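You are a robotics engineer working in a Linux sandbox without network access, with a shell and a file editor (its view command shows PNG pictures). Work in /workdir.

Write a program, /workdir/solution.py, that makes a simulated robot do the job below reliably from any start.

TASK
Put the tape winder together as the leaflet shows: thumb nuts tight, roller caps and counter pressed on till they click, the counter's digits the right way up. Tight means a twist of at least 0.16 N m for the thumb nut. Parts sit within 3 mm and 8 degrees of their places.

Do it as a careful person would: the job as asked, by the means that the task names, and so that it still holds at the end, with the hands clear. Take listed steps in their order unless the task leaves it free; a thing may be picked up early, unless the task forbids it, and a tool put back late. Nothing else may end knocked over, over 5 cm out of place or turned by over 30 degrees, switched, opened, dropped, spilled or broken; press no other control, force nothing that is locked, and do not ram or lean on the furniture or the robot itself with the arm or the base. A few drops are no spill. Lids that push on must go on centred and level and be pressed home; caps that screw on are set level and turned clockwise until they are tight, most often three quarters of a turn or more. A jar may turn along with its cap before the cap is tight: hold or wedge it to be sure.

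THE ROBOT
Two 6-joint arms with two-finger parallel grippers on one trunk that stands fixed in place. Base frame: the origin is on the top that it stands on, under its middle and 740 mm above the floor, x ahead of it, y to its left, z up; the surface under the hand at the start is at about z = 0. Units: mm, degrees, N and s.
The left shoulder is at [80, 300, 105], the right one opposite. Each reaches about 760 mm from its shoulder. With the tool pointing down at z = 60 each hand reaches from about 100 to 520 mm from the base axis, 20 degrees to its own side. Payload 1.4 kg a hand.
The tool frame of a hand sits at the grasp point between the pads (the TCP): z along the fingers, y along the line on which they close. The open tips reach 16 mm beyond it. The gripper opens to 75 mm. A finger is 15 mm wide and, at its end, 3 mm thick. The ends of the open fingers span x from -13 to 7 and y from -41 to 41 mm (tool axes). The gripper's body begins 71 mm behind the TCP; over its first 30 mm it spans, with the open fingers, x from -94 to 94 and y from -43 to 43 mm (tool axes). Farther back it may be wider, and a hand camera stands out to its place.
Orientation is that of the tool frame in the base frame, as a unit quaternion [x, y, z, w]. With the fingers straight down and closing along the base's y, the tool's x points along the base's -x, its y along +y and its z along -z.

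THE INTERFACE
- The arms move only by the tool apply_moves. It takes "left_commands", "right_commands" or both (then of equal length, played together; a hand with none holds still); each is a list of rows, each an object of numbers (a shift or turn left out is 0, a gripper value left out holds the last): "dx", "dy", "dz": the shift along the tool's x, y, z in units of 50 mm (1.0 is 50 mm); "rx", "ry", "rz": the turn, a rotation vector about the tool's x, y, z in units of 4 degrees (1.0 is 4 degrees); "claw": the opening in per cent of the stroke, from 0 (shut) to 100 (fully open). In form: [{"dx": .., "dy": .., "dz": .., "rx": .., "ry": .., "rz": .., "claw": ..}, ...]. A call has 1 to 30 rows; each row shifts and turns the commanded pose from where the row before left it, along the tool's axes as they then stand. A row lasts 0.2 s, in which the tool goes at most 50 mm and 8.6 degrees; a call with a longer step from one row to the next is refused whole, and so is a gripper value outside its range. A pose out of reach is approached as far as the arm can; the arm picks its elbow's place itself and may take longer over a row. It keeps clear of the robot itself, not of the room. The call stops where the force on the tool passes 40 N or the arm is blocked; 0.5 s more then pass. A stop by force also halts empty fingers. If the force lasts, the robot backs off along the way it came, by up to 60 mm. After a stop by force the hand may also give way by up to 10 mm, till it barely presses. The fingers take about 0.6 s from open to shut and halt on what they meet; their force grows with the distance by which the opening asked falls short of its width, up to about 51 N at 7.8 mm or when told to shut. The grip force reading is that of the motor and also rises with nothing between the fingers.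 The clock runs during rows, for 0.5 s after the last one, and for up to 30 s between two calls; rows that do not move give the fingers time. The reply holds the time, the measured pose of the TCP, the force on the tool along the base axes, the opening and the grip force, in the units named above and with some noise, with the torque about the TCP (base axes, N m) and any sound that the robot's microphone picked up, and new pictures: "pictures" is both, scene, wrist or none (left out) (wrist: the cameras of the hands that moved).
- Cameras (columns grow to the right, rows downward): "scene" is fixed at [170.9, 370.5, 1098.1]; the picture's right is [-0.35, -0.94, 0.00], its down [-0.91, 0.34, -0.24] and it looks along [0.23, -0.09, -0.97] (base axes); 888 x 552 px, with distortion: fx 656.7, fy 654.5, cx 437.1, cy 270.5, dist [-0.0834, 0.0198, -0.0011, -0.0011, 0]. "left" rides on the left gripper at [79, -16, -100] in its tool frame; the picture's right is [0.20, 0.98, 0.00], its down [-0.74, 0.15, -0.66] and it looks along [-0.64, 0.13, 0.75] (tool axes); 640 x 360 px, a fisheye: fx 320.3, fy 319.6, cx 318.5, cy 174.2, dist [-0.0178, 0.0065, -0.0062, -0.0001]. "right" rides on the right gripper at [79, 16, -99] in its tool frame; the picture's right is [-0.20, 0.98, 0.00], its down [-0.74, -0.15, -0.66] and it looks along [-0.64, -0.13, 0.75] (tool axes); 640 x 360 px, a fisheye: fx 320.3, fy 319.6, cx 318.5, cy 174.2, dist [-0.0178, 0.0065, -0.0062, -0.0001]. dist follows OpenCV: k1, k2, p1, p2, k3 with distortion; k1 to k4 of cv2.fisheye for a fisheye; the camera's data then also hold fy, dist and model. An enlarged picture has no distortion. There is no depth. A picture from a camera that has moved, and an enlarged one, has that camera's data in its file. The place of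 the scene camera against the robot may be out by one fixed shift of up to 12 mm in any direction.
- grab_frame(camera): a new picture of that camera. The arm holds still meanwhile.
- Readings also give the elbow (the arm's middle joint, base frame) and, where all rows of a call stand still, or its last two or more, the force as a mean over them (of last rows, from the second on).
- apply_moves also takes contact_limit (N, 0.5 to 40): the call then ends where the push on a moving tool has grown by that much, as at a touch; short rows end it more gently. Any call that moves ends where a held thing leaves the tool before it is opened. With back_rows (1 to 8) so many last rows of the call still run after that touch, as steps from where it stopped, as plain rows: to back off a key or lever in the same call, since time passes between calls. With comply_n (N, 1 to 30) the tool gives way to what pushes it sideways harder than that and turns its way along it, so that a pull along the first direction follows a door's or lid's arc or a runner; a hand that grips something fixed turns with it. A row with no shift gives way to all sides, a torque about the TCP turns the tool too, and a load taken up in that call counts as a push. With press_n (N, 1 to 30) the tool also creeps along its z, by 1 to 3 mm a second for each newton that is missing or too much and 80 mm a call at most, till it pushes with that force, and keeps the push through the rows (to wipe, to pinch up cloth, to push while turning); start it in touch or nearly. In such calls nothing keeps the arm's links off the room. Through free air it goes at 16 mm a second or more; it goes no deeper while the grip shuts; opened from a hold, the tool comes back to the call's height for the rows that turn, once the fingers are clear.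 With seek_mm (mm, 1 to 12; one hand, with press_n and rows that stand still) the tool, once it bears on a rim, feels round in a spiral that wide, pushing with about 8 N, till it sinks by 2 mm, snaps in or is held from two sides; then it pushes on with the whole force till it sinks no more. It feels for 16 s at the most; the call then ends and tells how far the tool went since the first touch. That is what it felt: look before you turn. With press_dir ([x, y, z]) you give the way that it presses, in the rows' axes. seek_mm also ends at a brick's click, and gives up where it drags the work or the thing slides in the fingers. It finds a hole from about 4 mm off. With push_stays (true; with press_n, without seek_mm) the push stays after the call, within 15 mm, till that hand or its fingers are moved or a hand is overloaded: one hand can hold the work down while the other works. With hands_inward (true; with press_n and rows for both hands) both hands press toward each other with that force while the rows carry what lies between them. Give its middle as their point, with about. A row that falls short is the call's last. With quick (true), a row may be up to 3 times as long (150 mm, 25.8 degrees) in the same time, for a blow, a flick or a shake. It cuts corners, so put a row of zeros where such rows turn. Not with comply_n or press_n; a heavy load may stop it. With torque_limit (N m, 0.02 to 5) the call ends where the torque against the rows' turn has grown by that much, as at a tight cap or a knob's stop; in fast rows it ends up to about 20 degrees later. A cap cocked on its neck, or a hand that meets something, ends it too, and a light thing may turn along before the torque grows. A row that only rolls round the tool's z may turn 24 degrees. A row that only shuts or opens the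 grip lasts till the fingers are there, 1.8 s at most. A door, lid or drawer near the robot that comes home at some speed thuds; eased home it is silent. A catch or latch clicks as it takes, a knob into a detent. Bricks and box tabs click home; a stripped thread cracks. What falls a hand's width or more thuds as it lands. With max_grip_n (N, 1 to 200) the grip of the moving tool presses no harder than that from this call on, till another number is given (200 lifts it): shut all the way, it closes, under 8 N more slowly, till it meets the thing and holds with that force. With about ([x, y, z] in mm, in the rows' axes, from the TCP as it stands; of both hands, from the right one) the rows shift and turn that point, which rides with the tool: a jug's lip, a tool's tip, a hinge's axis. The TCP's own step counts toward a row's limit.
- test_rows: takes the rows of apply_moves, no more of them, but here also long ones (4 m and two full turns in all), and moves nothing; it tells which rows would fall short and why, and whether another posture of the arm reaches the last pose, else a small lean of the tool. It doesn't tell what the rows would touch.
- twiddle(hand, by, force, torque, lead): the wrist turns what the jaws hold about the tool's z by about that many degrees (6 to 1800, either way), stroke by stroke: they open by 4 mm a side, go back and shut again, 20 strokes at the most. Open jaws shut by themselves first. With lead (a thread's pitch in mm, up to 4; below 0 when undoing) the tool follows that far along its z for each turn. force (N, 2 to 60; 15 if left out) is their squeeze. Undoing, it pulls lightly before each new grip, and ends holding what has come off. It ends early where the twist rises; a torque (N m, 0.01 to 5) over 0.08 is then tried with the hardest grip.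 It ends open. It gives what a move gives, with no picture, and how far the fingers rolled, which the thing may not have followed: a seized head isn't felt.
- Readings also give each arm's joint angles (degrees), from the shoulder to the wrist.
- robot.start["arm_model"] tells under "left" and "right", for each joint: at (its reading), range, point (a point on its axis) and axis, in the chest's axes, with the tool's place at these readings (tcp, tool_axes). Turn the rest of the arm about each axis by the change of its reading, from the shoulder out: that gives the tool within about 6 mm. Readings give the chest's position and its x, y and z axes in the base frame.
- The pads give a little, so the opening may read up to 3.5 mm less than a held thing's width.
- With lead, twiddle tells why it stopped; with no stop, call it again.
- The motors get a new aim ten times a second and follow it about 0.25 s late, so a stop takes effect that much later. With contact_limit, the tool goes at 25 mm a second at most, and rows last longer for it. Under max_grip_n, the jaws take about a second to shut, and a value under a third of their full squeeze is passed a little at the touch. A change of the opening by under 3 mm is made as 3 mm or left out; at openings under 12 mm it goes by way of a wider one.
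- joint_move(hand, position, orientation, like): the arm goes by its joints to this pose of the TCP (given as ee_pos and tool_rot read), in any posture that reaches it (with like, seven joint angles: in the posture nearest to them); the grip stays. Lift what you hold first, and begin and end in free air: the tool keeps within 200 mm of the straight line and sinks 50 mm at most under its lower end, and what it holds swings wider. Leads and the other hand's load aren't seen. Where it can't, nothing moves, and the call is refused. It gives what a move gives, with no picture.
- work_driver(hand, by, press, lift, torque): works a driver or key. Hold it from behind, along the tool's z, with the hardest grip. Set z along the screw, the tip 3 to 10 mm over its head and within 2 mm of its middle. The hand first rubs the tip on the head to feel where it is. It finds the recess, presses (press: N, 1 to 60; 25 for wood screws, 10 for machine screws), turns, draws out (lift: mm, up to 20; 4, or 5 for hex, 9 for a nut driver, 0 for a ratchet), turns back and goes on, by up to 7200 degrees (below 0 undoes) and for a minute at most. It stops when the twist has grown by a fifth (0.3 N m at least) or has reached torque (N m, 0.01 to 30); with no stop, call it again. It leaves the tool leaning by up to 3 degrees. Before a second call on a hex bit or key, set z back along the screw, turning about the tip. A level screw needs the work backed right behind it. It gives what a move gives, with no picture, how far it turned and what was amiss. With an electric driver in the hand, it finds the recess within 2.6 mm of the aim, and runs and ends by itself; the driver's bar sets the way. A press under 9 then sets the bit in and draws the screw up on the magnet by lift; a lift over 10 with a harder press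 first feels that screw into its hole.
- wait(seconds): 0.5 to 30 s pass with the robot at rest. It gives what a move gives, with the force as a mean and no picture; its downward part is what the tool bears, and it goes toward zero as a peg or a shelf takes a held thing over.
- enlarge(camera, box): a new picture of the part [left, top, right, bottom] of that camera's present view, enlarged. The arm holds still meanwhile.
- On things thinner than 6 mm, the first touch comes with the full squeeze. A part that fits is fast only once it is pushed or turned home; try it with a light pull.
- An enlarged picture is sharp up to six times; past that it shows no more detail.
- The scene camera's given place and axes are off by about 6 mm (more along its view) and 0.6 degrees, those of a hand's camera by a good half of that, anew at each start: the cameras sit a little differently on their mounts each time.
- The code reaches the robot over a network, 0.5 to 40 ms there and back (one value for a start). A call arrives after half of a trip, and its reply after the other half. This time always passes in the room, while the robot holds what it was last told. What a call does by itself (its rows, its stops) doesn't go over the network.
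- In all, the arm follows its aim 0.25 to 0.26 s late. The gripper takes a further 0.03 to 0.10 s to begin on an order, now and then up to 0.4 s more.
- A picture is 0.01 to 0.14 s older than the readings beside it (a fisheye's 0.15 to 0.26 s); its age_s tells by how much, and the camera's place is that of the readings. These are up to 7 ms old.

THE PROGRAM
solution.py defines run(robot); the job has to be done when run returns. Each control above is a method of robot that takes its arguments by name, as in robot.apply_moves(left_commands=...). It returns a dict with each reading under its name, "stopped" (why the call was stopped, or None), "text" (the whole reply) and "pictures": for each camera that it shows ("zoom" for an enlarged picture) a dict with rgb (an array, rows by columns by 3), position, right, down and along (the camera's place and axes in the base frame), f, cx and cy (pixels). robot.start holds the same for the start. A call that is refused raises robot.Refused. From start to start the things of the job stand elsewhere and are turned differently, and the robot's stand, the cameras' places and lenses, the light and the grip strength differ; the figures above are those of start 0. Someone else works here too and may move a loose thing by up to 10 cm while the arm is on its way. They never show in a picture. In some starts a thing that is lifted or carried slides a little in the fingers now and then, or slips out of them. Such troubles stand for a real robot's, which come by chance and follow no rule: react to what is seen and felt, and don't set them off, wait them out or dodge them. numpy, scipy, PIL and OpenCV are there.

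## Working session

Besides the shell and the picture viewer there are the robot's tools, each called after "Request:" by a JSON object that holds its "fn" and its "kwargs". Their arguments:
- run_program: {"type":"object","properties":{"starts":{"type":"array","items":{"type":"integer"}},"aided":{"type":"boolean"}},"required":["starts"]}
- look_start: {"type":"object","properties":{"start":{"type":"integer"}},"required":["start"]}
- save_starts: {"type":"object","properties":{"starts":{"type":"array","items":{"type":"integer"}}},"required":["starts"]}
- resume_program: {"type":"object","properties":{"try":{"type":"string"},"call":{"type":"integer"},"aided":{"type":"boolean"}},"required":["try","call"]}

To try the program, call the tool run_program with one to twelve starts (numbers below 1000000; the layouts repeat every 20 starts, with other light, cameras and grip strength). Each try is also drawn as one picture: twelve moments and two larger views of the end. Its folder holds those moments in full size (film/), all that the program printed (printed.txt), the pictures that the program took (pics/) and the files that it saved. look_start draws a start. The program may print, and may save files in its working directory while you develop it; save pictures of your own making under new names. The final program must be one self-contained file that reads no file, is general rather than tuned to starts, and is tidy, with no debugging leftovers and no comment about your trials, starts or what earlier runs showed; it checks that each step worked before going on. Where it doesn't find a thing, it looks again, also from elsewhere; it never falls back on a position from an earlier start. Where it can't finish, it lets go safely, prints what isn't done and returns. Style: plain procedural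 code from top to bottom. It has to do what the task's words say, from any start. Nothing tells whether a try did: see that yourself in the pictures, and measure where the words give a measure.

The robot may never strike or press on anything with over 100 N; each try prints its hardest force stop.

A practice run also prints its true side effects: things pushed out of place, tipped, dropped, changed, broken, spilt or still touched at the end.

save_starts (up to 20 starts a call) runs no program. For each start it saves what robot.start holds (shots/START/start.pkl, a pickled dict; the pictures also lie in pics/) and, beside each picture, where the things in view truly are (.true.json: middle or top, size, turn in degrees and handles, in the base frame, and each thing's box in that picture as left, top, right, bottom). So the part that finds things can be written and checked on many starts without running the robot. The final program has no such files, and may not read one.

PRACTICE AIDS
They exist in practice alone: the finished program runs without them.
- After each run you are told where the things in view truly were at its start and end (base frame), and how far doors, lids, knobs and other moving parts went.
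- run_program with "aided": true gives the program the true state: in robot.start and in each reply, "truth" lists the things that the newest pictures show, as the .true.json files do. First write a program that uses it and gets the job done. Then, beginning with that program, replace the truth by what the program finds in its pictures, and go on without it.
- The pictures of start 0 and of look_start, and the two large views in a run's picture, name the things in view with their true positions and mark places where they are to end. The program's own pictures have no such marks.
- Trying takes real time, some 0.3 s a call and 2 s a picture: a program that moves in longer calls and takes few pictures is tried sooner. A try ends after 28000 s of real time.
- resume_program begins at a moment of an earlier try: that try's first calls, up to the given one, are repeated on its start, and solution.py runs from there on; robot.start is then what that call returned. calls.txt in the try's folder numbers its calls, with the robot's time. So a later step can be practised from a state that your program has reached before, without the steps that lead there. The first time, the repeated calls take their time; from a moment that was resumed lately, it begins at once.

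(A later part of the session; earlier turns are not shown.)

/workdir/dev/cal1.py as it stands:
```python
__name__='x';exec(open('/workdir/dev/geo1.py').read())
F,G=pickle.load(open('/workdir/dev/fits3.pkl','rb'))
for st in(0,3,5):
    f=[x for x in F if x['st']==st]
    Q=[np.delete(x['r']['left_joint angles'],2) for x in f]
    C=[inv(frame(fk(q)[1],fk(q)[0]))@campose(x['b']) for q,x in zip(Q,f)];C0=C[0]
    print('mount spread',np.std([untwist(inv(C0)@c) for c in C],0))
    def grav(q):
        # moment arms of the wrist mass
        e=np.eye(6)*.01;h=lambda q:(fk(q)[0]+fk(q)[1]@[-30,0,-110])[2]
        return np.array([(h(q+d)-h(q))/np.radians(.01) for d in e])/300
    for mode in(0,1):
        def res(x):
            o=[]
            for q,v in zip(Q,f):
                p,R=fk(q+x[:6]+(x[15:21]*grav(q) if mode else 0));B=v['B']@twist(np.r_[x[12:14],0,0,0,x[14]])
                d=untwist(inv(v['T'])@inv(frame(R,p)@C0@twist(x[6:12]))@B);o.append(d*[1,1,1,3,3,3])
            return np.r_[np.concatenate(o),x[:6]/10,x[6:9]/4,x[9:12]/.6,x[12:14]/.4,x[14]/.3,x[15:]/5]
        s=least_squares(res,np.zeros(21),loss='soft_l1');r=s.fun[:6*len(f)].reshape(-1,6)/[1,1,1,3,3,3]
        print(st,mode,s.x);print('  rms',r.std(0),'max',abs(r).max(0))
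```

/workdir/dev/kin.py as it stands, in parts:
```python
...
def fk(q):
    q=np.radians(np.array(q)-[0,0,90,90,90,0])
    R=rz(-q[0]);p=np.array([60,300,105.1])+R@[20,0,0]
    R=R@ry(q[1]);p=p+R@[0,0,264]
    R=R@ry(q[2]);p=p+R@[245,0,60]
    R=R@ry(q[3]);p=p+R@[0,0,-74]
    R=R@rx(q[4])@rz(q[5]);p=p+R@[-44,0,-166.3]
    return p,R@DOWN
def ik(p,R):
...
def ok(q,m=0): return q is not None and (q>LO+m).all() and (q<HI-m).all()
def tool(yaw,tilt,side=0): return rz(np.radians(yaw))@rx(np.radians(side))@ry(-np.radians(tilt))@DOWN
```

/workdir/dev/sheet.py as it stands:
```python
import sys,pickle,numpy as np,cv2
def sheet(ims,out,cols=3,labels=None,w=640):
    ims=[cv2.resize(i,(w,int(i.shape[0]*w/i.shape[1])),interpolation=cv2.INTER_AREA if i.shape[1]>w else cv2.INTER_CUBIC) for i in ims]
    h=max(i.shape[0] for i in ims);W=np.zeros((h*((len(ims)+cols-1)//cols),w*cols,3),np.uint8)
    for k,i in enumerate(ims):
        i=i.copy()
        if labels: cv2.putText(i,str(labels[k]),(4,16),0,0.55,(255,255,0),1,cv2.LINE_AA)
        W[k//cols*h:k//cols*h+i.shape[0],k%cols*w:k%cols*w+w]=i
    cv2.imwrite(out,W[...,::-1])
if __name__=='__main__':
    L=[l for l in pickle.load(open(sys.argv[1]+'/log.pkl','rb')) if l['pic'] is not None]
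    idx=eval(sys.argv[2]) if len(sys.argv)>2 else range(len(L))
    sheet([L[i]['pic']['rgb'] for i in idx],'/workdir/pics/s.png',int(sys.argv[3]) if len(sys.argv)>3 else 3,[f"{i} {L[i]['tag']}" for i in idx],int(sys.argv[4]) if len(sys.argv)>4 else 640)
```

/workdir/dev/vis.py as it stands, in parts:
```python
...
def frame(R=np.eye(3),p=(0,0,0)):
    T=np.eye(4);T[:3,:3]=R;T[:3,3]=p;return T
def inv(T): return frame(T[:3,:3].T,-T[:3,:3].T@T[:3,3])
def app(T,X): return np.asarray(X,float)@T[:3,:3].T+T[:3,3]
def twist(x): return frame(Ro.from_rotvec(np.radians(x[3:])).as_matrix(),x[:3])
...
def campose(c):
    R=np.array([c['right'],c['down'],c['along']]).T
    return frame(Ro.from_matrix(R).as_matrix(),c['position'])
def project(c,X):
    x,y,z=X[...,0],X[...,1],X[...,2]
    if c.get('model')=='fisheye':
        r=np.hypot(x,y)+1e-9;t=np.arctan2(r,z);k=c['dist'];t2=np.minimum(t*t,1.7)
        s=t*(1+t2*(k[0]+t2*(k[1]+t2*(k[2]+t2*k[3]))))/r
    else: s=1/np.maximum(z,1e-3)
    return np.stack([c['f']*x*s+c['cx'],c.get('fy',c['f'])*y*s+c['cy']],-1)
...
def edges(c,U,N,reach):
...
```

```bash
cd /workdir
cat > dev/lib0.py <<'E'
import pickle,time
np.set_printoptions(precision=2,suppress=True,linewidth=180)
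S={};LOG=[]
def say(*a):
    with open('log.txt','a') as f: print(*a,file=f)
def pose(r): return np.array(r['left_ee_pos']),Ro.from_quat(r['left_tool_rot']).as_matrix()
def qq(r): return np.delete(np.array(r['left_joint angles']),2)
def call(robot,rows,**k):
    r=robot.apply_moves(left_commands=rows,**k);S['r']=r
    return r
def rows_to(p0,R0,p,R,step=30,turn=6,n=None):
    rv=Ro.from_matrix(R0.T@R).as_rotvec()
    n=n or max(1,int(np.ceil(max(np.linalg.norm(p-p0)/step,np.degrees(np.linalg.norm(rv))/turn))))
    rows=[]
    for i in range(n):
        Ri=R0@Ro.from_rotvec(rv*i/n).as_matrix()
        d=Ri.T@(p-p0)/n/50;w=np.degrees(rv)/n/4
        rows.append(dict(dx=d[0],dy=d[1],dz=d[2],rx=w[0],ry=w[1],rz=w[2]))
    return [{k:float(v) for k,v in x.items()} for x in rows]
def go(robot,p,R,still=0,step=30,n=None,**k):
    p=np.array(p,float)
    rows=rows_to(S['p'],S['R'],p,R,step=step,n=n)+[{'dx':0}]*still
    while len(rows)>30: call(robot,rows[:30]);rows=rows[30:]
    r=call(robot,rows,**k);S['p'],S['R']=p,R
    return r
def show(tag,r=None):
    r=r or S['r'];p,R=pose(r)
    say(tag,'t',r['t'],'p',p,'e',p-S['p'],'er',np.degrees(Ro.from_matrix(R@S['R'].T).as_rotvec()),'F',r['left_contact_force'],'T',r['left_wrist_torque'],'g',r['left_finger_gap'],r['left_finger_force'],r['stopped'] or '')
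def keep(tag,pic,r=None):
    LOG.append(dict(tag=tag,pic=pic,r={k:v for k,v in (r or S['r']).items() if k!='pictures'}))
def dump(): pickle.dump(LOG,open('log.pkl','wb'))
def zoom(robot,box,tag,cam='left'):
    keep(tag,robot.enlarge(camera=cam,box=[float(b) for b in box])['pictures']['zoom'])
E
cat > dev/e3.py <<'E'
def run(robot):
    S['r']=robot.start;S['p'],S['R']=pose(robot.start)
    c=robot.start['pictures']['scene']
    def sz(tag,h=45):
        p=pose(S['r'])[0]+[0,0,35];u=project(c,app(inv(campose(c)),p));zoom(robot,[u[0]-h*1.6,u[1]-h,u[0]+h*1.6,u[1]+h],tag,'scene')
    go(robot,[380,300,170],tool(0,20));go(robot,[300,520,120],tool(40,10),still=2)
    for g in(100,66,33,0):
        call(robot,[{'claw':g}]);show('g');keep(f'f{g}',robot.grab_frame(camera='left')['pictures']['left']);zoom(robot,[200,60,440,300],f'z{g}')
    go(robot,[300,520,120],tool(-50,0),still=2);sz('shut')
    call(robot,[{'claw':100}]);sz('open')
    go(robot,[300,520,120],tool(-50,0,40),still=2);sz('open',70)
    go(robot,[300,520,120],tool(20,0),still=2);sz('open',70)
    go(robot,[300,520,120],tool(100,0),still=2);sz('open',70)
    for t in robot.start['truth']:
        if t['name']!='winder base':
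            u=project(c,app(inv(campose(c)),t['centre']));h=35
            zoom(robot,[u[0]-h*1.6,u[1]-h,u[0]+h*1.6,u[1]+h],t['name'],'scene')
    dump()
E
cat dev/kin.py dev/vis.py dev/lib0.py dev/e3.py > solution.py
```

```text
(no output)
```

Request:
{"fn": "run_program", "kwargs": {"starts": [17], "aided": true}}

```text
start 17: the program ran to its end; ended at 23 s after 39 calls; force stops 0; side effects: none; picture: runs/006_start17/film.png
truly, at the start (base frame, mm): winder base middle [442.0, 289.0, 34.0], turned -131.0 degrees; lower flange middle [778.0, 445.0, 14.0], turned -135.0 degrees; lower flange middle [693.0, 361.0, 14.0], turned -135.0 degrees; full roll middle [701.0, 539.0, 14.0], turned -135.0 degrees; upper flange middle [363.0, 41.0, 12.0], turned -140.0 degrees; empty core middle [647.0, 484.0, 14.0], turned -135.0 degrees; crank flange middle [272.0, -37.0, 12.0], turned -140.0 degrees; guide roller middle [326.0, 122.0, 16.0], turned -140.0 degrees; guide roller middle [285.0, 87.0, 16.0], turned -140.0 degrees; guide roller middle [244.0, 52.0, 16.0], turned -140.0 degrees; thumb nut middle [159.0, 61.0, 13.0], turned 130.0 degrees; thumb nut middle [200.0, 14.0, 13.0], turned 130.0 degrees; roller cap middle [286.0, 169.0, 11.0], turned 130.0 degrees; roller cap middle [245.0, 134.0, 11.0], turned 130.0 degrees; roller cap middle [203.0, 99.0, 11.0], turned 130.0 degrees; counter middle [595.0, 433.0, 23.0], turned -135.0 degrees
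truly, at the end (base frame, mm): winder base middle [442.0, 289.0, 34.0], turned -131.0 degrees; lower flange middle [778.0, 445.0, 14.0], turned -135.0 degrees; lower flange middle [693.0, 361.0, 14.0], turned -135.0 degrees; full roll middle [701.0, 539.0, 14.0], turned -135.0 degrees; upper flange middle [363.0, 41.0, 12.0], turned -140.0 degrees; empty core middle [647.0, 484.0, 14.0], turned -135.0 degrees; crank flange middle [272.0, -37.0, 12.0], turned -140.0 degrees; guide roller middle [326.0, 122.0, 16.0], turned -140.0 degrees; guide roller middle [285.0, 87.0, 16.0], turned -140.0 degrees; guide roller middle [244.0, 52.0, 16.0], turned -140.0 degrees; thumb nut middle [159.0, 61.0, 13.0], turned 130.0 degrees; thumb nut middle [200.0, 14.0, 13.0], turned 130.0 degrees; roller cap middle [286.0, 169.0, 11.0], turned 130.0 degrees; roller cap middle [245.0, 134.0, 11.0], turned 130.0 degrees; roller cap middle [203.0, 99.0, 11.0], turned 130.0 degrees; counter middle [595.0, 433.0, 23.0], turned -135.0 degrees
```

```bash
cd /workdir; cat runs/006_start17/log.txt; python3 dev/sheet.py runs/006_start17 "[8,9,10,11,12,1,3,5,7]" 3 640
```

```text
g t 4.6 p [299.  518.5 119.3] e [-1.  -1.5 -0.7] er [ 0.24 -0.54 -0.2 ] F [-1.6, -1.3, -0.5] T [0.02, -0.04, 0.0] g 74.9 0.1 
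g t 5.6 p [299.1 518.5 119.4] e [-0.9 -1.5 -0.6] er [ 0.24 -0.54 -0.2 ] F [-0.6, -1.6, -0.1] T [0.0, -0.02, -0.06] g 49.9 0.1 
g t 6.5 p [299.1 518.5 119.4] e [-0.9 -1.5 -0.6] er [ 0.24 -0.54 -0.2 ] F [-1.5, -2.2, -1.3] T [0.02, -0.07, 0.0] g 25.0 0.0 
g t 7.5 p [299.1 518.4 119.4] e [-0.9 -1.6 -0.6] er [ 0.24 -0.54 -0.2 ] F [-1.1, -0.3, -0.4] T [0.0, -0.05, -0.01] g 0.0 40.6 
```

View /workdir/pics/s.png

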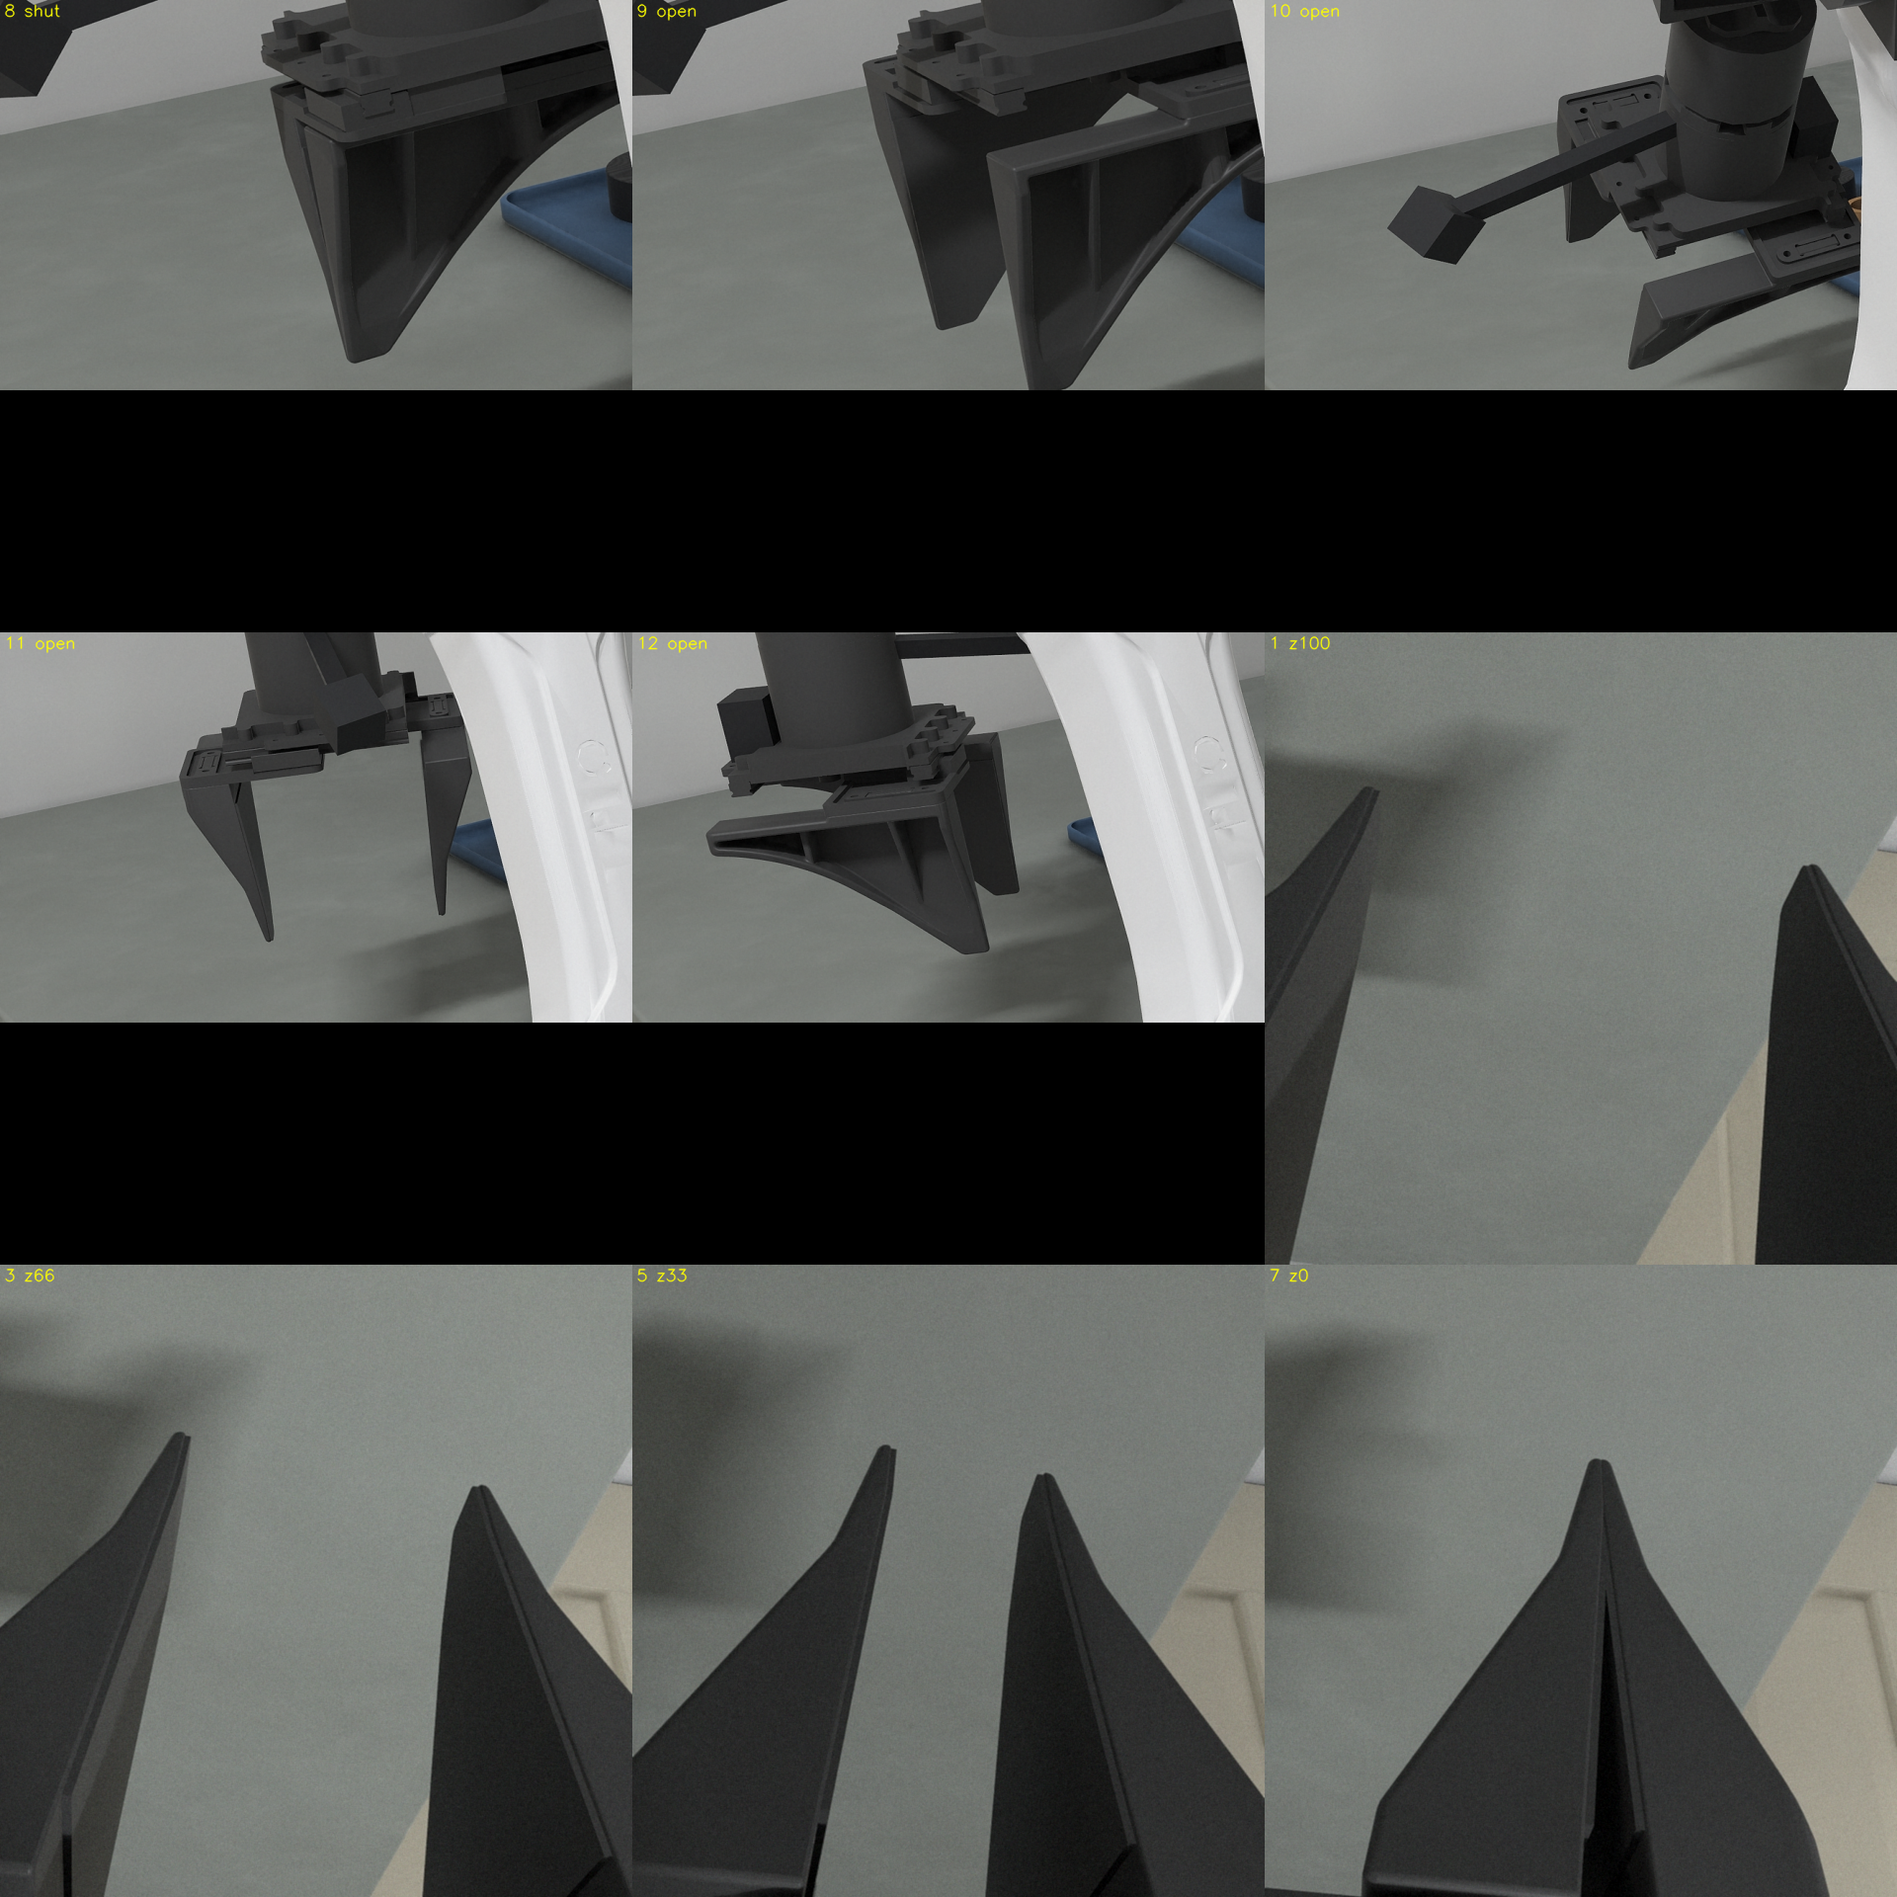

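```bash
cd /workdir; cat > dev/fing.py <<'E'
__name__='x';exec(open('/workdir/dev/geo1.py').read())
L=pickle.load(open('/workdir/runs/006_start17/log.pkl','rb'))
P=[L[i]['pic'] for i in(1,3,5,7)];gaps=[L[i]['r']['left_finger_gap'] for i in(1,3,5,7)]
r=L[1]['r'];C=inv(frame(Ro.from_quat(r['left_tool_rot']).as_matrix(),r['left_ee_pos']))@campose(P[0]);print(np.round(C,4).tolist())
obs={'tip':[(0,-1,108,157),(0,1,553,236),(1,-1,183,169),(1,1,486,223),(2,-1,257,183),(2,1,418,211)],
'B':[(0,1,523,282),(1,1,459,270),(2,1,394,260)],'kink':[(1,-1,116,267),(1,1,553,330),(2,-1,205,280),(2,1,478,323),(3,-1,298,298),(3,1,387,308)],
'notch':[(1,-1,70,577),(2,-1,194,566),(1,1,614,600),(2,1,507,587)]}
def res(x):
    T=inv(C@twist(np.r_[x[0],0,0,x[1:4]]));o=[]
    for k,(n,O) in enumerate(obs.items()):
        v=x[4+3*k:7+3*k]
        for i,s,a,b in O: o+=list(project(P[i],app(T,[v[0],s*(v[1]+gaps[i]/2),v[2]]))-[a,b])
    return np.r_[o,x[0]/3,x[1:4]/.4,x[8]*3]
s=least_squares(res,np.r_[0,0,0,0,7,1,16,-5,0,16,7,6,-5,7,0,-40]);print(s.x,np.abs(s.fun).max())
T=C@twist(np.r_[s.x[0],0,0,s.x[1:4]])
def back(i,u,axis,val):
    c=P[i];d=T[:3,:3]@[(u[0]-c['cx'])/c['f'],(u[1]-c['cy'])/c['f'],1];return T[:3,3]+d*(val-T[axis,3])/d[axis]
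for u in[(523,282),(516,340),(511,400),(505,500),(497,635)]: print('back edge',back(0,u,1,37.5))
for u in[(115,548),(100,618)]: print('outer',[back(3,u,0,x) for x in(7,10)])
E
python3 dev/fing.py;  python3 - <<'E'
import pickle,sys;sys.path.insert(0,'/workdir/dev')
from sheet import sheet
L=pickle.load(open('/workdir/runs/006_start17/log.pkl','rb'))[13:]
print([l['tag'] for l in L]);seen={}
for l in L: seen[l['tag']]=l['pic']['rgb']
ks=[k for k in seen if k in('upper flange','crank flange','guide roller','thumb nut','roller cap','full roll')]
sheet([seen[k] for k in ks],'/workdir/pics/s.png',3,ks,600)
E
```

```text
[[0.2034, -0.7391, -0.6422, 78.4801], [0.9791, 0.1543, 0.1326, -17.1238], [0.0011, -0.6557, 0.755, -98.3028], [0.0, 0.0, 0.0, 1.0]]
[ -5.23  -0.45   1.89   1.13  10.73   0.58   6.75  -1.2    0.23   7.74   8.52   7.09 -16.72   2.93   5.13 -56.67] 14.8635866091156
back edge [-1.33 37.5   7.37]
back edge [-9.18 37.5   0.13]
back edge [-16.54  37.5   -7.94]
back edge [-27.7   37.5  -21.58]
back edge [-41.97  37.5  -39.09]
outer [array([  7.  , -25.82, -57.1 ]), array([ 10.  , -25.67, -58.85])]
outer [array([  7.  , -26.05, -64.23]), array([ 10.  , -25.89, -65.69])]
['lower flange', 'lower flange', 'full roll', 'upper flange', 'empty core', 'crank flange', 'guide roller', 'guide roller', 'guide roller', 'thumb nut', 'thumb nut', 'roller cap', 'roller cap', 'roller cap', 'counter']
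```

View /workdir/pics/s.png

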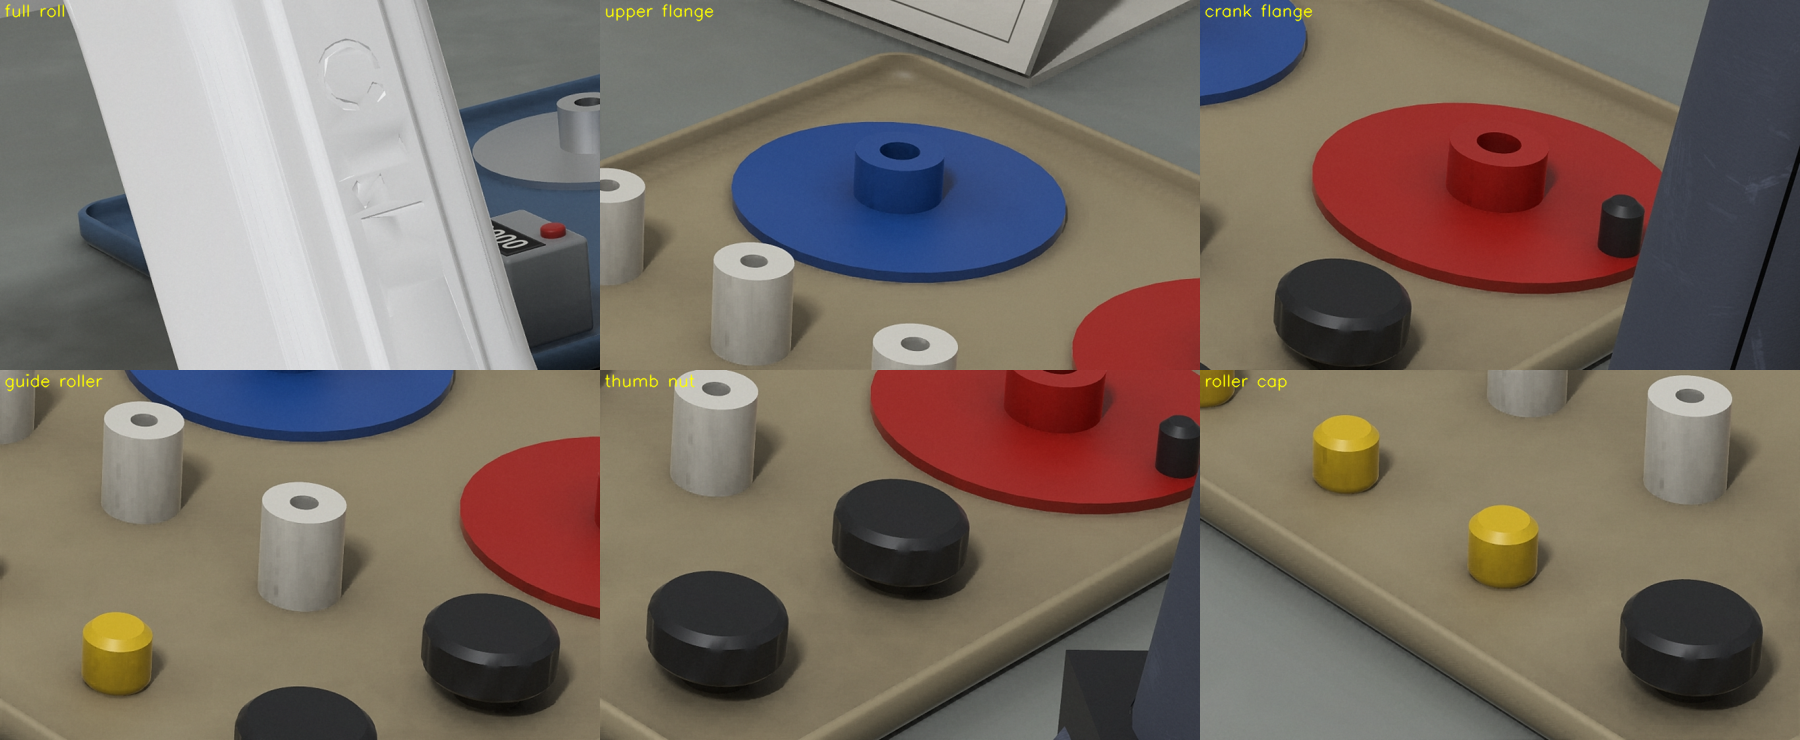

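```bash
cd /workdir; sed -i "s/^'notch':.*/}/; s/,7,6,-5,7,0,-40\]/,7,6,-5]/" dev/fing.py; python3 dev/fing.py | head -3; python3 - <<'E'
__name__='x';exec(open('/workdir/dev/geo1.py').read())
ims=[];A=[]
for s in range(20):
    d=pickle.load(open(f'shots/{s}/start.pkl','rb'));c=d['pictures']['left']
    if s in(0,1,2,3,4,5,7,11,13,18,19,9):
        ims+=[c['rgb'][100:160,200:260],c['rgb'][130:190,375:435]]
    C=inv(frame(Ro.from_quat(d['left_tool_rot']).as_matrix(),d['left_ee_pos']))@campose(c)
    if s<3: print(project(c,app(inv(C),[[7,-38.5,16],[7,38.5,16],[7,-38.5,7],[7,38.5,7]])))
sheet(ims,'pics/s.png',8,None,180)
E
```

```text
[[0.2034, -0.7391, -0.6422, 78.4801], [0.9791, 0.1543, 0.1326, -17.1238], [0.0011, -0.6557, 0.755, -98.3028], [0.0, 0.0, 0.0, 1.0]]
[ -0.23   0.04  -0.44   0.19   8.87   1.43  11.7   -2.21   0.17  11.55   9.98   6.74 -16.75] 4.431875480696476
back edge [-2.24 37.5  11.34]
[[232.5  116.49]
 [405.08 146.46]
 [227.66 127.98]
 [409.42 158.78]]
[[231.6  112.95]
 [405.61 143.16]
 [226.59 124.32]
 [409.98 155.43]]
[[233.7  115.21]
 [407.19 145.2 ]
 [228.89 126.71]
 [411.64 157.53]]
```

View /workdir/pics/s.png

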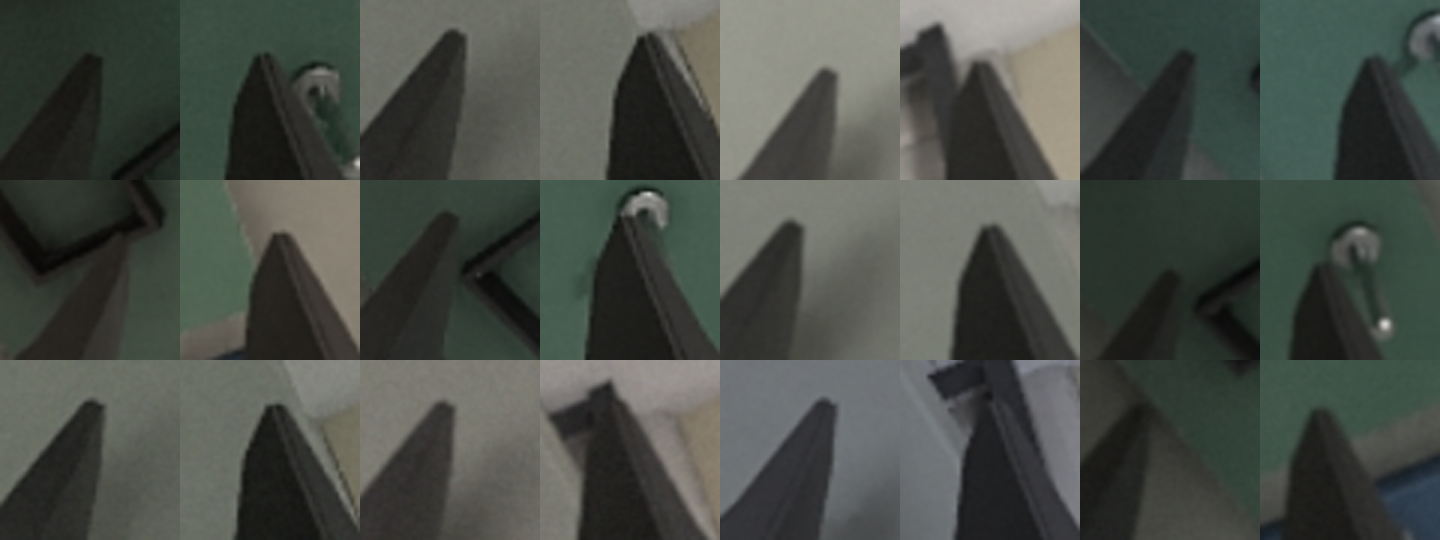

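```bash
cd /workdir
cat > dev/e4.py <<'E'
def run(robot):
    S['r']=robot.start;S['p'],S['R']=pose(robot.start)
    def at(az,r,z,yaw,tilt):
        p=np.array([60+r*np.cos(np.radians(az)),300+r*np.sin(np.radians(az)),z]);R=tool(az+yaw,tilt)
        assert ok(ik(p,R),9),(az,r,z,ik(p,R))
        q0,q1=ik(S['p'],S['R']),ik(p,R);n=int(np.ceil(max(abs(q1-q0).max()/4,1)));rows=[]
        for k in range(1,n+1):
            a,A=fk(q0+(q1-q0)*k/n);rows+=rows_to(S['p'],S['R'],a,A,n=1);S['p'],S['R']=a,A
        rows+=[{'dx':0}]*2
        while rows: call(robot,rows[:30]);rows=rows[30:]
        show('at');keep('q',None);LOG[-1]['cmd']=q1
    def pic(tag,box=[140,0,500,130]):
        keep(tag,robot.grab_frame(camera='left')['pictures']['left']);zoom(robot,box,tag+'z')
    az=np.degrees(np.arctan2(S['p'][1]-300,S['p'][0]-60))
    at(az,300,190,0,12)
    at(40,300,130,0,5)
    for g in(100,55,12):
        call(robot,[{'claw':g}]);zoom(robot,[190,80,450,280],f'fin')
    call(robot,[{'claw':100}])
    at(0,300,230,0,18);pic('s0')
    at(15,520,190,0,35);pic('s1')
    at(-45,290,200,0,12);pic('s2')
    at(-45,330,110,0,5);pic('s3')
    at(-60,290,110,0,0);pic('s4')
    at(18,590,120,0,38);pic('s5')
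    for k in range(12):
        rs=np.random.RandomState(k);at(rs.uniform(-10,10),rs.uniform(300,420),rs.uniform(130,160),rs.uniform(-40,40),rs.uniform(15,30))
    dump()
E
cat dev/kin.py dev/vis.py dev/lib0.py dev/e4.py > solution.py; python3 - <<'E'
exec(open('/workdir/dev/kin.py').read())
for az,r,z,t in[(0,300,190,12),(0,300,130,5),(0,300,230,18),(0,520,190,35),(0,290,200,12),(0,330,110,5),(0,290,110,0),(0,590,120,38),(0,420,160,15)]: print(np.round(ik(np.array([60+r,300,z]),tool(0,t))))
E
```

```text
[ 0.  6. 82. 80. 90.  0.]
[ 0. 11. 91. 73. 90.  0.]
[ 0.  4. 76. 82. 90.  0.]
[ 0. 40. 40. 65. 90.  0.]
[ 0.  5. 81. 82. 90.  0.]
[ 0. 18. 87. 71. 90.  0.]
[ 0. 14. 93. 74. 90.  0.]
[ 0. 56. 28. 58. 90.  0.]
[ 0. 32. 55. 78. 90.  0.]
```

```bash
cd /workdir; sed -i 's/at(az,300,190,0,12)/at(az,300,190,0,17)/; s/at(0,300,230,0,18)/at(0,300,230,0,24)/; s/at(-45,290,200,0,12)/at(-45,290,200,0,18)/; s/rs.uniform(15,30)/rs.uniform(20,30)/' dev/e4.py; cat dev/kin.py dev/vis.py dev/lib0.py dev/e4.py > solution.py
```

```text
(no output)
```

Request:
{"fn": "run_program", "kwargs": {"starts": [0,1,2,6,8,18]}}

```text
start 0: the program ran to its end; ended at 59 s after 39 calls; force stops 0; side effects: none; picture: runs/007_start0/film.png
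truly, at the start (base frame, mm): winder base middle [438.0, 298.0, 34.0], turned -131.0 degrees; lower flange middle [778.0, 445.0, 14.0], turned -135.0 degrees; lower flange middle [693.0, 361.0, 14.0], turned -135.0 degrees; full roll middle [701.0, 539.0, 14.0], turned -135.0 degrees; upper flange middle [375.0, 42.0, 12.0], turned -135.0 degrees; empty core middle [647.0, 484.0, 14.0], turned -135.0 degrees; crank flange middle [290.0, -42.0, 12.0], turned -135.0 degrees; guide roller middle [331.0, 120.0, 16.0], turned -135.0 degrees; guide roller middle [293.0, 82.0, 16.0], turned -135.0 degrees; guide roller middle [255.0, 44.0, 16.0], turned -135.0 degrees; thumb nut middle [170.0, 47.0, 13.0], turned 135.0 degrees; thumb nut middle [214.0, 3.0, 13.0], turned 135.0 degrees; roller cap middle [287.0, 164.0, 11.0], turned 135.0 degrees; roller cap middle [249.0, 126.0, 11.0], turned 135.0 degrees; roller cap middle [211.0, 88.0, 11.0], turned 135.0 degrees; counter middle [595.0, 433.0, 23.0], turned -135.0 degrees
truly, at the end (base frame, mm): winder base middle [438.0, 298.0, 34.0], turned -131.0 degrees; lower flange middle [778.0, 445.0, 14.0], turned -135.0 degrees; lower flange middle [693.0, 361.0, 14.0], turned -135.0 degrees; full roll middle [701.0, 539.0, 14.0], turned -135.0 degrees; upper flange middle [375.0, 42.0, 12.0], turned -135.0 degrees; empty core middle [647.0, 484.0, 14.0], turned -135.0 degrees; crank flange middle [290.0, -42.0, 12.0], turned -135.0 degrees; guide roller middle [331.0, 120.0, 16.0], turned -135.0 degrees; guide roller middle [293.0, 82.0, 16.0], turned -135.0 degrees; guide roller middle [255.0, 44.0, 16.0], turned -135.0 degrees; thumb nut middle [170.0, 47.0, 13.0], turned 135.0 degrees; thumb nut middle [214.0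, 3.0, 13.0], turned 135.0 degrees; roller cap middle [287.0, 164.0, 11.0], turned 135.0 degrees; roller cap middle [249.0, 126.0, 11.0], turned 135.0 degrees; roller cap middle [211.0, 88.0, 11.0], turned 135.0 degrees; counter middle [592.0, 425.0, 23.0], turned -139.0 degrees

start 1: the program ran to its end; ended at 61 s after 39 calls; force stops 0; side effects: none; picture: runs/007_start1/film.png
truly, at the start (base frame, mm): winder base middle [373.0, 290.0, 34.0], turned -131.0 degrees; lower flange middle [707.0, 445.0, 14.0], turned -135.0 degrees; lower flange middle [622.0, 361.0, 14.0], turned -135.0 degrees; full roll middle [631.0, 539.0, 14.0], turned -135.0 degrees; upper flange middle [304.0, 42.0, 12.0], turned -135.0 degrees; empty core middle [576.0, 484.0, 14.0], turned -135.0 degrees; crank flange middle [219.0, -42.0, 12.0], turned -135.0 degrees; guide roller middle [260.0, 120.0, 16.0], turned -135.0 degrees; guide roller middle [222.0, 82.0, 16.0], turned -135.0 degrees; guide roller middle [184.0, 44.0, 16.0], turned -135.0 degrees; thumb nut middle [99.0, 47.0, 13.0], turned 135.0 degrees; thumb nut middle [143.0, 3.0, 13.0], turned 135.0 degrees; roller cap middle [216.0, 164.0, 11.0], turned 135.0 degrees; roller cap middle [178.0, 126.0, 11.0], turned 135.0 degrees; roller cap middle [140.0, 88.0, 11.0], turned 135.0 degrees; counter middle [525.0, 433.0, 23.0], turned -135.0 degrees
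truly, at the end (base frame, mm): winder base middle [373.0, 290.0, 34.0], turned -131.0 degrees; lower flange middle [707.0, 445.0, 14.0], turned -135.0 degrees; lower flange middle [622.0, 361.0, 14.0], turned -135.0 degrees; full roll middle [631.0, 539.0, 14.0], turned -135.0 degrees; upper flange middle [304.0, 42.0, 12.0], turned -135.0 degrees; empty core middle [576.0, 484.0, 14.0], turned -135.0 degrees; crank flange middle [219.0, -42.0, 12.0], turned -135.0 degrees; guide roller middle [260.0, 120.0, 16.0], turned -135.0 degrees; guide roller middle [222.0, 82.0, 16.0], turned -135.0 degrees; guide roller middle [184.0, 44.0, 16.0], turned -135.0 degrees; thumb nut middle [99.0, 47.0, 13.0], turned 135.0 degrees; thumb nut middle [143.0, 3.0, 13.0], turned 135.0 degrees; roller cap middle [178.0, 126.0, 11.0], turned 135.0 degrees; roller cap middle [140.0, 88.0, 11.0], turned 135.0 degrees; counter middle [525.0, 433.0, 23.0], turned -135.0 degrees; roller tray middle [219.0, 42.0, 6.0], turned -135.0 degrees

start 2: the program ran to its end; ended at 62 s after 39 calls; force stops 0; side effects: none; picture: runs/007_start2/film.png
truly, at the start (base frame, mm): winder base middle [470.0, 282.0, 34.0], turned -138.0 degrees; lower flange middle [778.0, 445.0, 14.0], turned -135.0 degrees; lower flange middle [693.0, 361.0, 14.0], turned -135.0 degrees; full roll middle [701.0, 539.0, 14.0], turned -135.0 degrees; upper flange middle [375.0, 42.0, 12.0], turned -135.0 degrees; empty core middle [647.0, 484.0, 14.0], turned -135.0 degrees; crank flange middle [290.0, -42.0, 12.0], turned -135.0 degrees; guide roller middle [331.0, 120.0, 16.0], turned -135.0 degrees; guide roller middle [293.0, 82.0, 16.0], turned -135.0 degrees; guide roller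 middle [255.0, 44.0, 16.0], turned -135.0 degrees; thumb nut middle [170.0, 47.0, 13.0], turned 135.0 degrees; thumb nut middle [214.0, 3.0, 13.0], turned 135.0 degrees; roller cap middle [287.0, 164.0, 11.0], turned 135.0 degrees; roller cap middle [249.0, 126.0, 11.0], turned 135.0 degrees; roller cap middle [211.0, 88.0, 11.0], turned 135.0 degrees; counter middle [595.0, 433.0, 23.0], turned -135.0 degrees
truly, at the end (base frame, mm): winder base middle [470.0, 282.0, 34.0], turned -138.0 degrees; lower flange middle [778.0, 445.0, 14.0], turned -135.0 degrees; lower flange middle [693.0, 361.0, 14.0], turned -135.0 degrees; full roll middle [701.0, 539.0, 14.0], turned -135.0 degrees; upper flange middle [375.0, 42.0, 12.0], turned -135.0 degrees; empty core middle [647.0, 484.0, 14.0], turned -135.0 degrees; crank flange middle [290.0, -42.0, 12.0], turned -135.0 degrees; guide roller middle [331.0, 120.0, 16.0], turned -135.0 degrees; guide roller middle [293.0, 82.0, 16.0], turned -135.0 degrees; guide roller middle [255.0, 44.0, 16.0], turned -135.0 degrees; thumb nut middle [170.0, 47.0, 13.0], turned 135.0 degrees; thumb nut middle [214.0, 3.0, 13.0], turned 135.0 degrees; roller cap middle [249.0, 126.0, 11.0], turned 135.0 degrees; roller cap middle [211.0, 88.0, 11.0], turned 135.0 degrees; counter middle [595.0, 433.0, 23.0], turned -135.0 degrees; roller tray middle [290.0, 42.0, 6.0], turned -135.0 degrees

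start 6: the program ran to its end; ended at 60 s after 39 calls; force stops 0; side effects: none; picture: runs/007_start6/film.png
truly, at the start (base frame, mm): winder base middle [411.0, 275.0, 34.0], turned -135.0 degrees; lower flange middle [742.0, 410.0, 14.0], turned -135.0 degrees; lower flange middle [658.0, 325.0, 14.0], turned -135.0 degrees; full roll middle [666.0, 503.0, 14.0], turned -135.0 degrees; upper flange middle [339.0, 7.0, 12.0], turned -135.0 degrees; empty core middle [612.0, 449.0, 14.0], turned -135.0 degrees; crank flange middle [255.0, -78.0, 12.0], turned -135.0 degrees; guide roller middle [296.0, 85.0, 16.0], turned -135.0 degrees; guide roller middle [257.0, 47.0, 16.0], turned -135.0 degrees; guide roller middle [219.0, 8.0, 16.0], turned -135.0 degrees; thumb nut middle [134.0, 11.0, 13.0], turned 135.0 degrees; thumb nut middle [178.0, -33.0, 13.0], turned 135.0 degrees; roller cap middle [252.0, 129.0, 11.0], turned 135.0 degrees; roller cap middle [214.0, 91.0, 11.0], turned 135.0 degrees; roller cap middle [175.0, 52.0, 11.0], turned 135.0 degrees; counter middle [560.0, 397.0, 23.0], turned -135.0 degrees
truly, at the end (base frame, mm): winder base middle [411.0, 275.0, 34.0], turned -135.0 degrees; lower flange middle [742.0, 410.0, 14.0], turned -135.0 degrees; lower flange middle [658.0, 325.0, 14.0], turned -135.0 degrees; full roll middle [666.0, 503.0, 14.0], turned -135.0 degrees; upper flange middle [339.0, 7.0, 12.0], turned -135.0 degrees; empty core middle [612.0, 449.0, 14.0], turned -135.0 degrees; crank flange middle [255.0, -78.0, 12.0], turned -135.0 degrees; guide roller middle [296.0, 85.0, 16.0], turned -135.0 degrees; guide roller middle [257.0, 47.0, 16.0], turned -135.0 degrees; guide roller middle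 [219.0, 8.0, 16.0], turned -135.0 degrees; thumb nut middle [134.0, 11.0, 13.0], turned 135.0 degrees; thumb nut middle [178.0, -33.0, 13.0], turned 135.0 degrees; roller cap middle [252.0, 129.0, 11.0], turned 135.0 degrees; roller cap middle [214.0, 91.0, 11.0], turned 135.0 degrees; roller cap middle [175.0, 52.0, 11.0], turned 135.0 degrees; counter middle [560.0, 397.0, 23.0], turned -135.0 degrees

start 8: the program ran to its end; ended at 59 s after 39 calls; force stops 0; side effects: none; picture: runs/007_start8/film.png
truly, at the start (base frame, mm): winder base middle [444.0, 296.0, 34.0], turned -141.0 degrees; lower flange middle [778.0, 445.0, 14.0], turned -135.0 degrees; lower flange middle [693.0, 361.0, 14.0], turned -135.0 degrees; full roll middle [701.0, 539.0, 14.0], turned -135.0 degrees; upper flange middle [375.0, 42.0, 12.0], turned -135.0 degrees; empty core middle [647.0, 484.0, 14.0], turned -135.0 degrees; crank flange middle [290.0, -42.0, 12.0], turned -135.0 degrees; guide roller middle [331.0, 120.0, 16.0], turned -135.0 degrees; guide roller middle [293.0, 82.0, 16.0], turned -135.0 degrees; guide roller middle [255.0, 44.0, 16.0], turned -135.0 degrees; thumb nut middle [170.0, 47.0, 13.0], turned 135.0 degrees; thumb nut middle [214.0, 3.0, 13.0], turned 135.0 degrees; roller cap middle [287.0, 164.0, 11.0], turned 135.0 degrees; roller cap middle [249.0, 126.0, 11.0], turned 135.0 degrees; roller cap middle [211.0, 88.0, 11.0], turned 135.0 degrees; counter middle [595.0, 433.0, 23.0], turned -135.0 degrees
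truly, at the end (base frame, mm): winder base middle [444.0, 296.0, 34.0], turned -141.0 degrees; lower flange middle [778.0, 445.0, 14.0], turned -135.0 degrees; lower flange middle [693.0, 361.0, 14.0], turned -135.0 degrees; full roll middle [701.0, 539.0, 14.0], turned -135.0 degrees; upper flange middle [375.0, 42.0, 12.0], turned -135.0 degrees; empty core middle [647.0, 484.0, 14.0], turned -135.0 degrees; crank flange middle [290.0, -42.0, 12.0], turned -135.0 degrees; guide roller middle [331.0, 120.0, 16.0], turned -135.0 degrees; guide roller middle [293.0, 82.0, 16.0], turned -135.0 degrees; guide roller middle [255.0, 44.0, 16.0], turned -135.0 degrees; thumb nut middle [170.0, 47.0, 13.0], turned 135.0 degrees; thumb nut middle [214.0, 3.0, 13.0], turned 135.0 degrees; roller cap middle [211.0, 88.0, 11.0], turned 135.0 degrees; counter middle [595.0, 433.0, 23.0], turned -135.0 degrees; roller tray middle [290.0, 42.0, 6.0], turned -135.0 degrees; winder leaflet middle [668.0, 64.0, 133.0], turned -137.0 degrees

start 18: the program ran to its end; ended at 61 s after 39 calls; force stops 0; side effects: none; picture: runs/007_start18/film.png
truly, at the start (base frame, mm): winder base middle [390.0, 282.0, 34.0], turned -137.0 degrees; lower flange middle [707.0, 445.0, 14.0], turned -135.0 degrees; lower flange middle [622.0, 361.0, 14.0], turned -135.0 degrees; full roll middle [631.0, 539.0, 14.0], turned -135.0 degrees; upper flange middle [304.0, 42.0, 12.0], turned -135.0 degrees; empty core middle [576.0, 484.0, 14.0], turned -135.0 degrees; crank flange middle [219.0, -42.0, 12.0], turned -135.0 degrees; guide roller middle [260.0, 120.0, 16.0], turned -135.0 degrees; guide roller middle [222.0, 82.0, 16.0], turned -135.0 degrees; guide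 roller middle [184.0, 44.0, 16.0], turned -135.0 degrees; thumb nut middle [99.0, 47.0, 13.0], turned 135.0 degrees; thumb nut middle [143.0, 3.0, 13.0], turned 135.0 degrees; roller cap middle [216.0, 164.0, 11.0], turned 135.0 degrees; roller cap middle [178.0, 126.0, 11.0], turned 135.0 degrees; roller cap middle [140.0, 88.0, 11.0], turned 135.0 degrees; counter middle [525.0, 433.0, 23.0], turned -135.0 degrees
truly, at the end (base frame, mm): winder base middle [390.0, 282.0, 34.0], turned -137.0 degrees; lower flange middle [707.0, 445.0, 14.0], turned -135.0 degrees; lower flange middle [622.0, 361.0, 14.0], turned -135.0 degrees; full roll middle [631.0, 539.0, 14.0], turned -135.0 degrees; upper flange middle [304.0, 42.0, 12.0], turned -135.0 degrees; empty core middle [576.0, 484.0, 14.0], turned -135.0 degrees; crank flange middle [219.0, -42.0, 12.0], turned -135.0 degrees; guide roller middle [260.0, 120.0, 16.0], turned -135.0 degrees; guide roller middle [222.0, 82.0, 16.0], turned -135.0 degrees; guide roller middle [184.0, 44.0, 16.0], turned -135.0 degrees; thumb nut middle [99.0, 47.0, 13.0], turned 135.0 degrees; thumb nut middle [143.0, 3.0, 13.0], turned 135.0 degrees; roller cap middle [216.0, 164.0, 11.0], turned 135.0 degrees; roller cap middle [178.0, 126.0, 11.0], turned 135.0 degrees; roller cap middle [140.0, 88.0, 11.0], turned 135.0 degrees; counter middle [525.0, 433.0, 23.0], turned -135.0 degrees
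```

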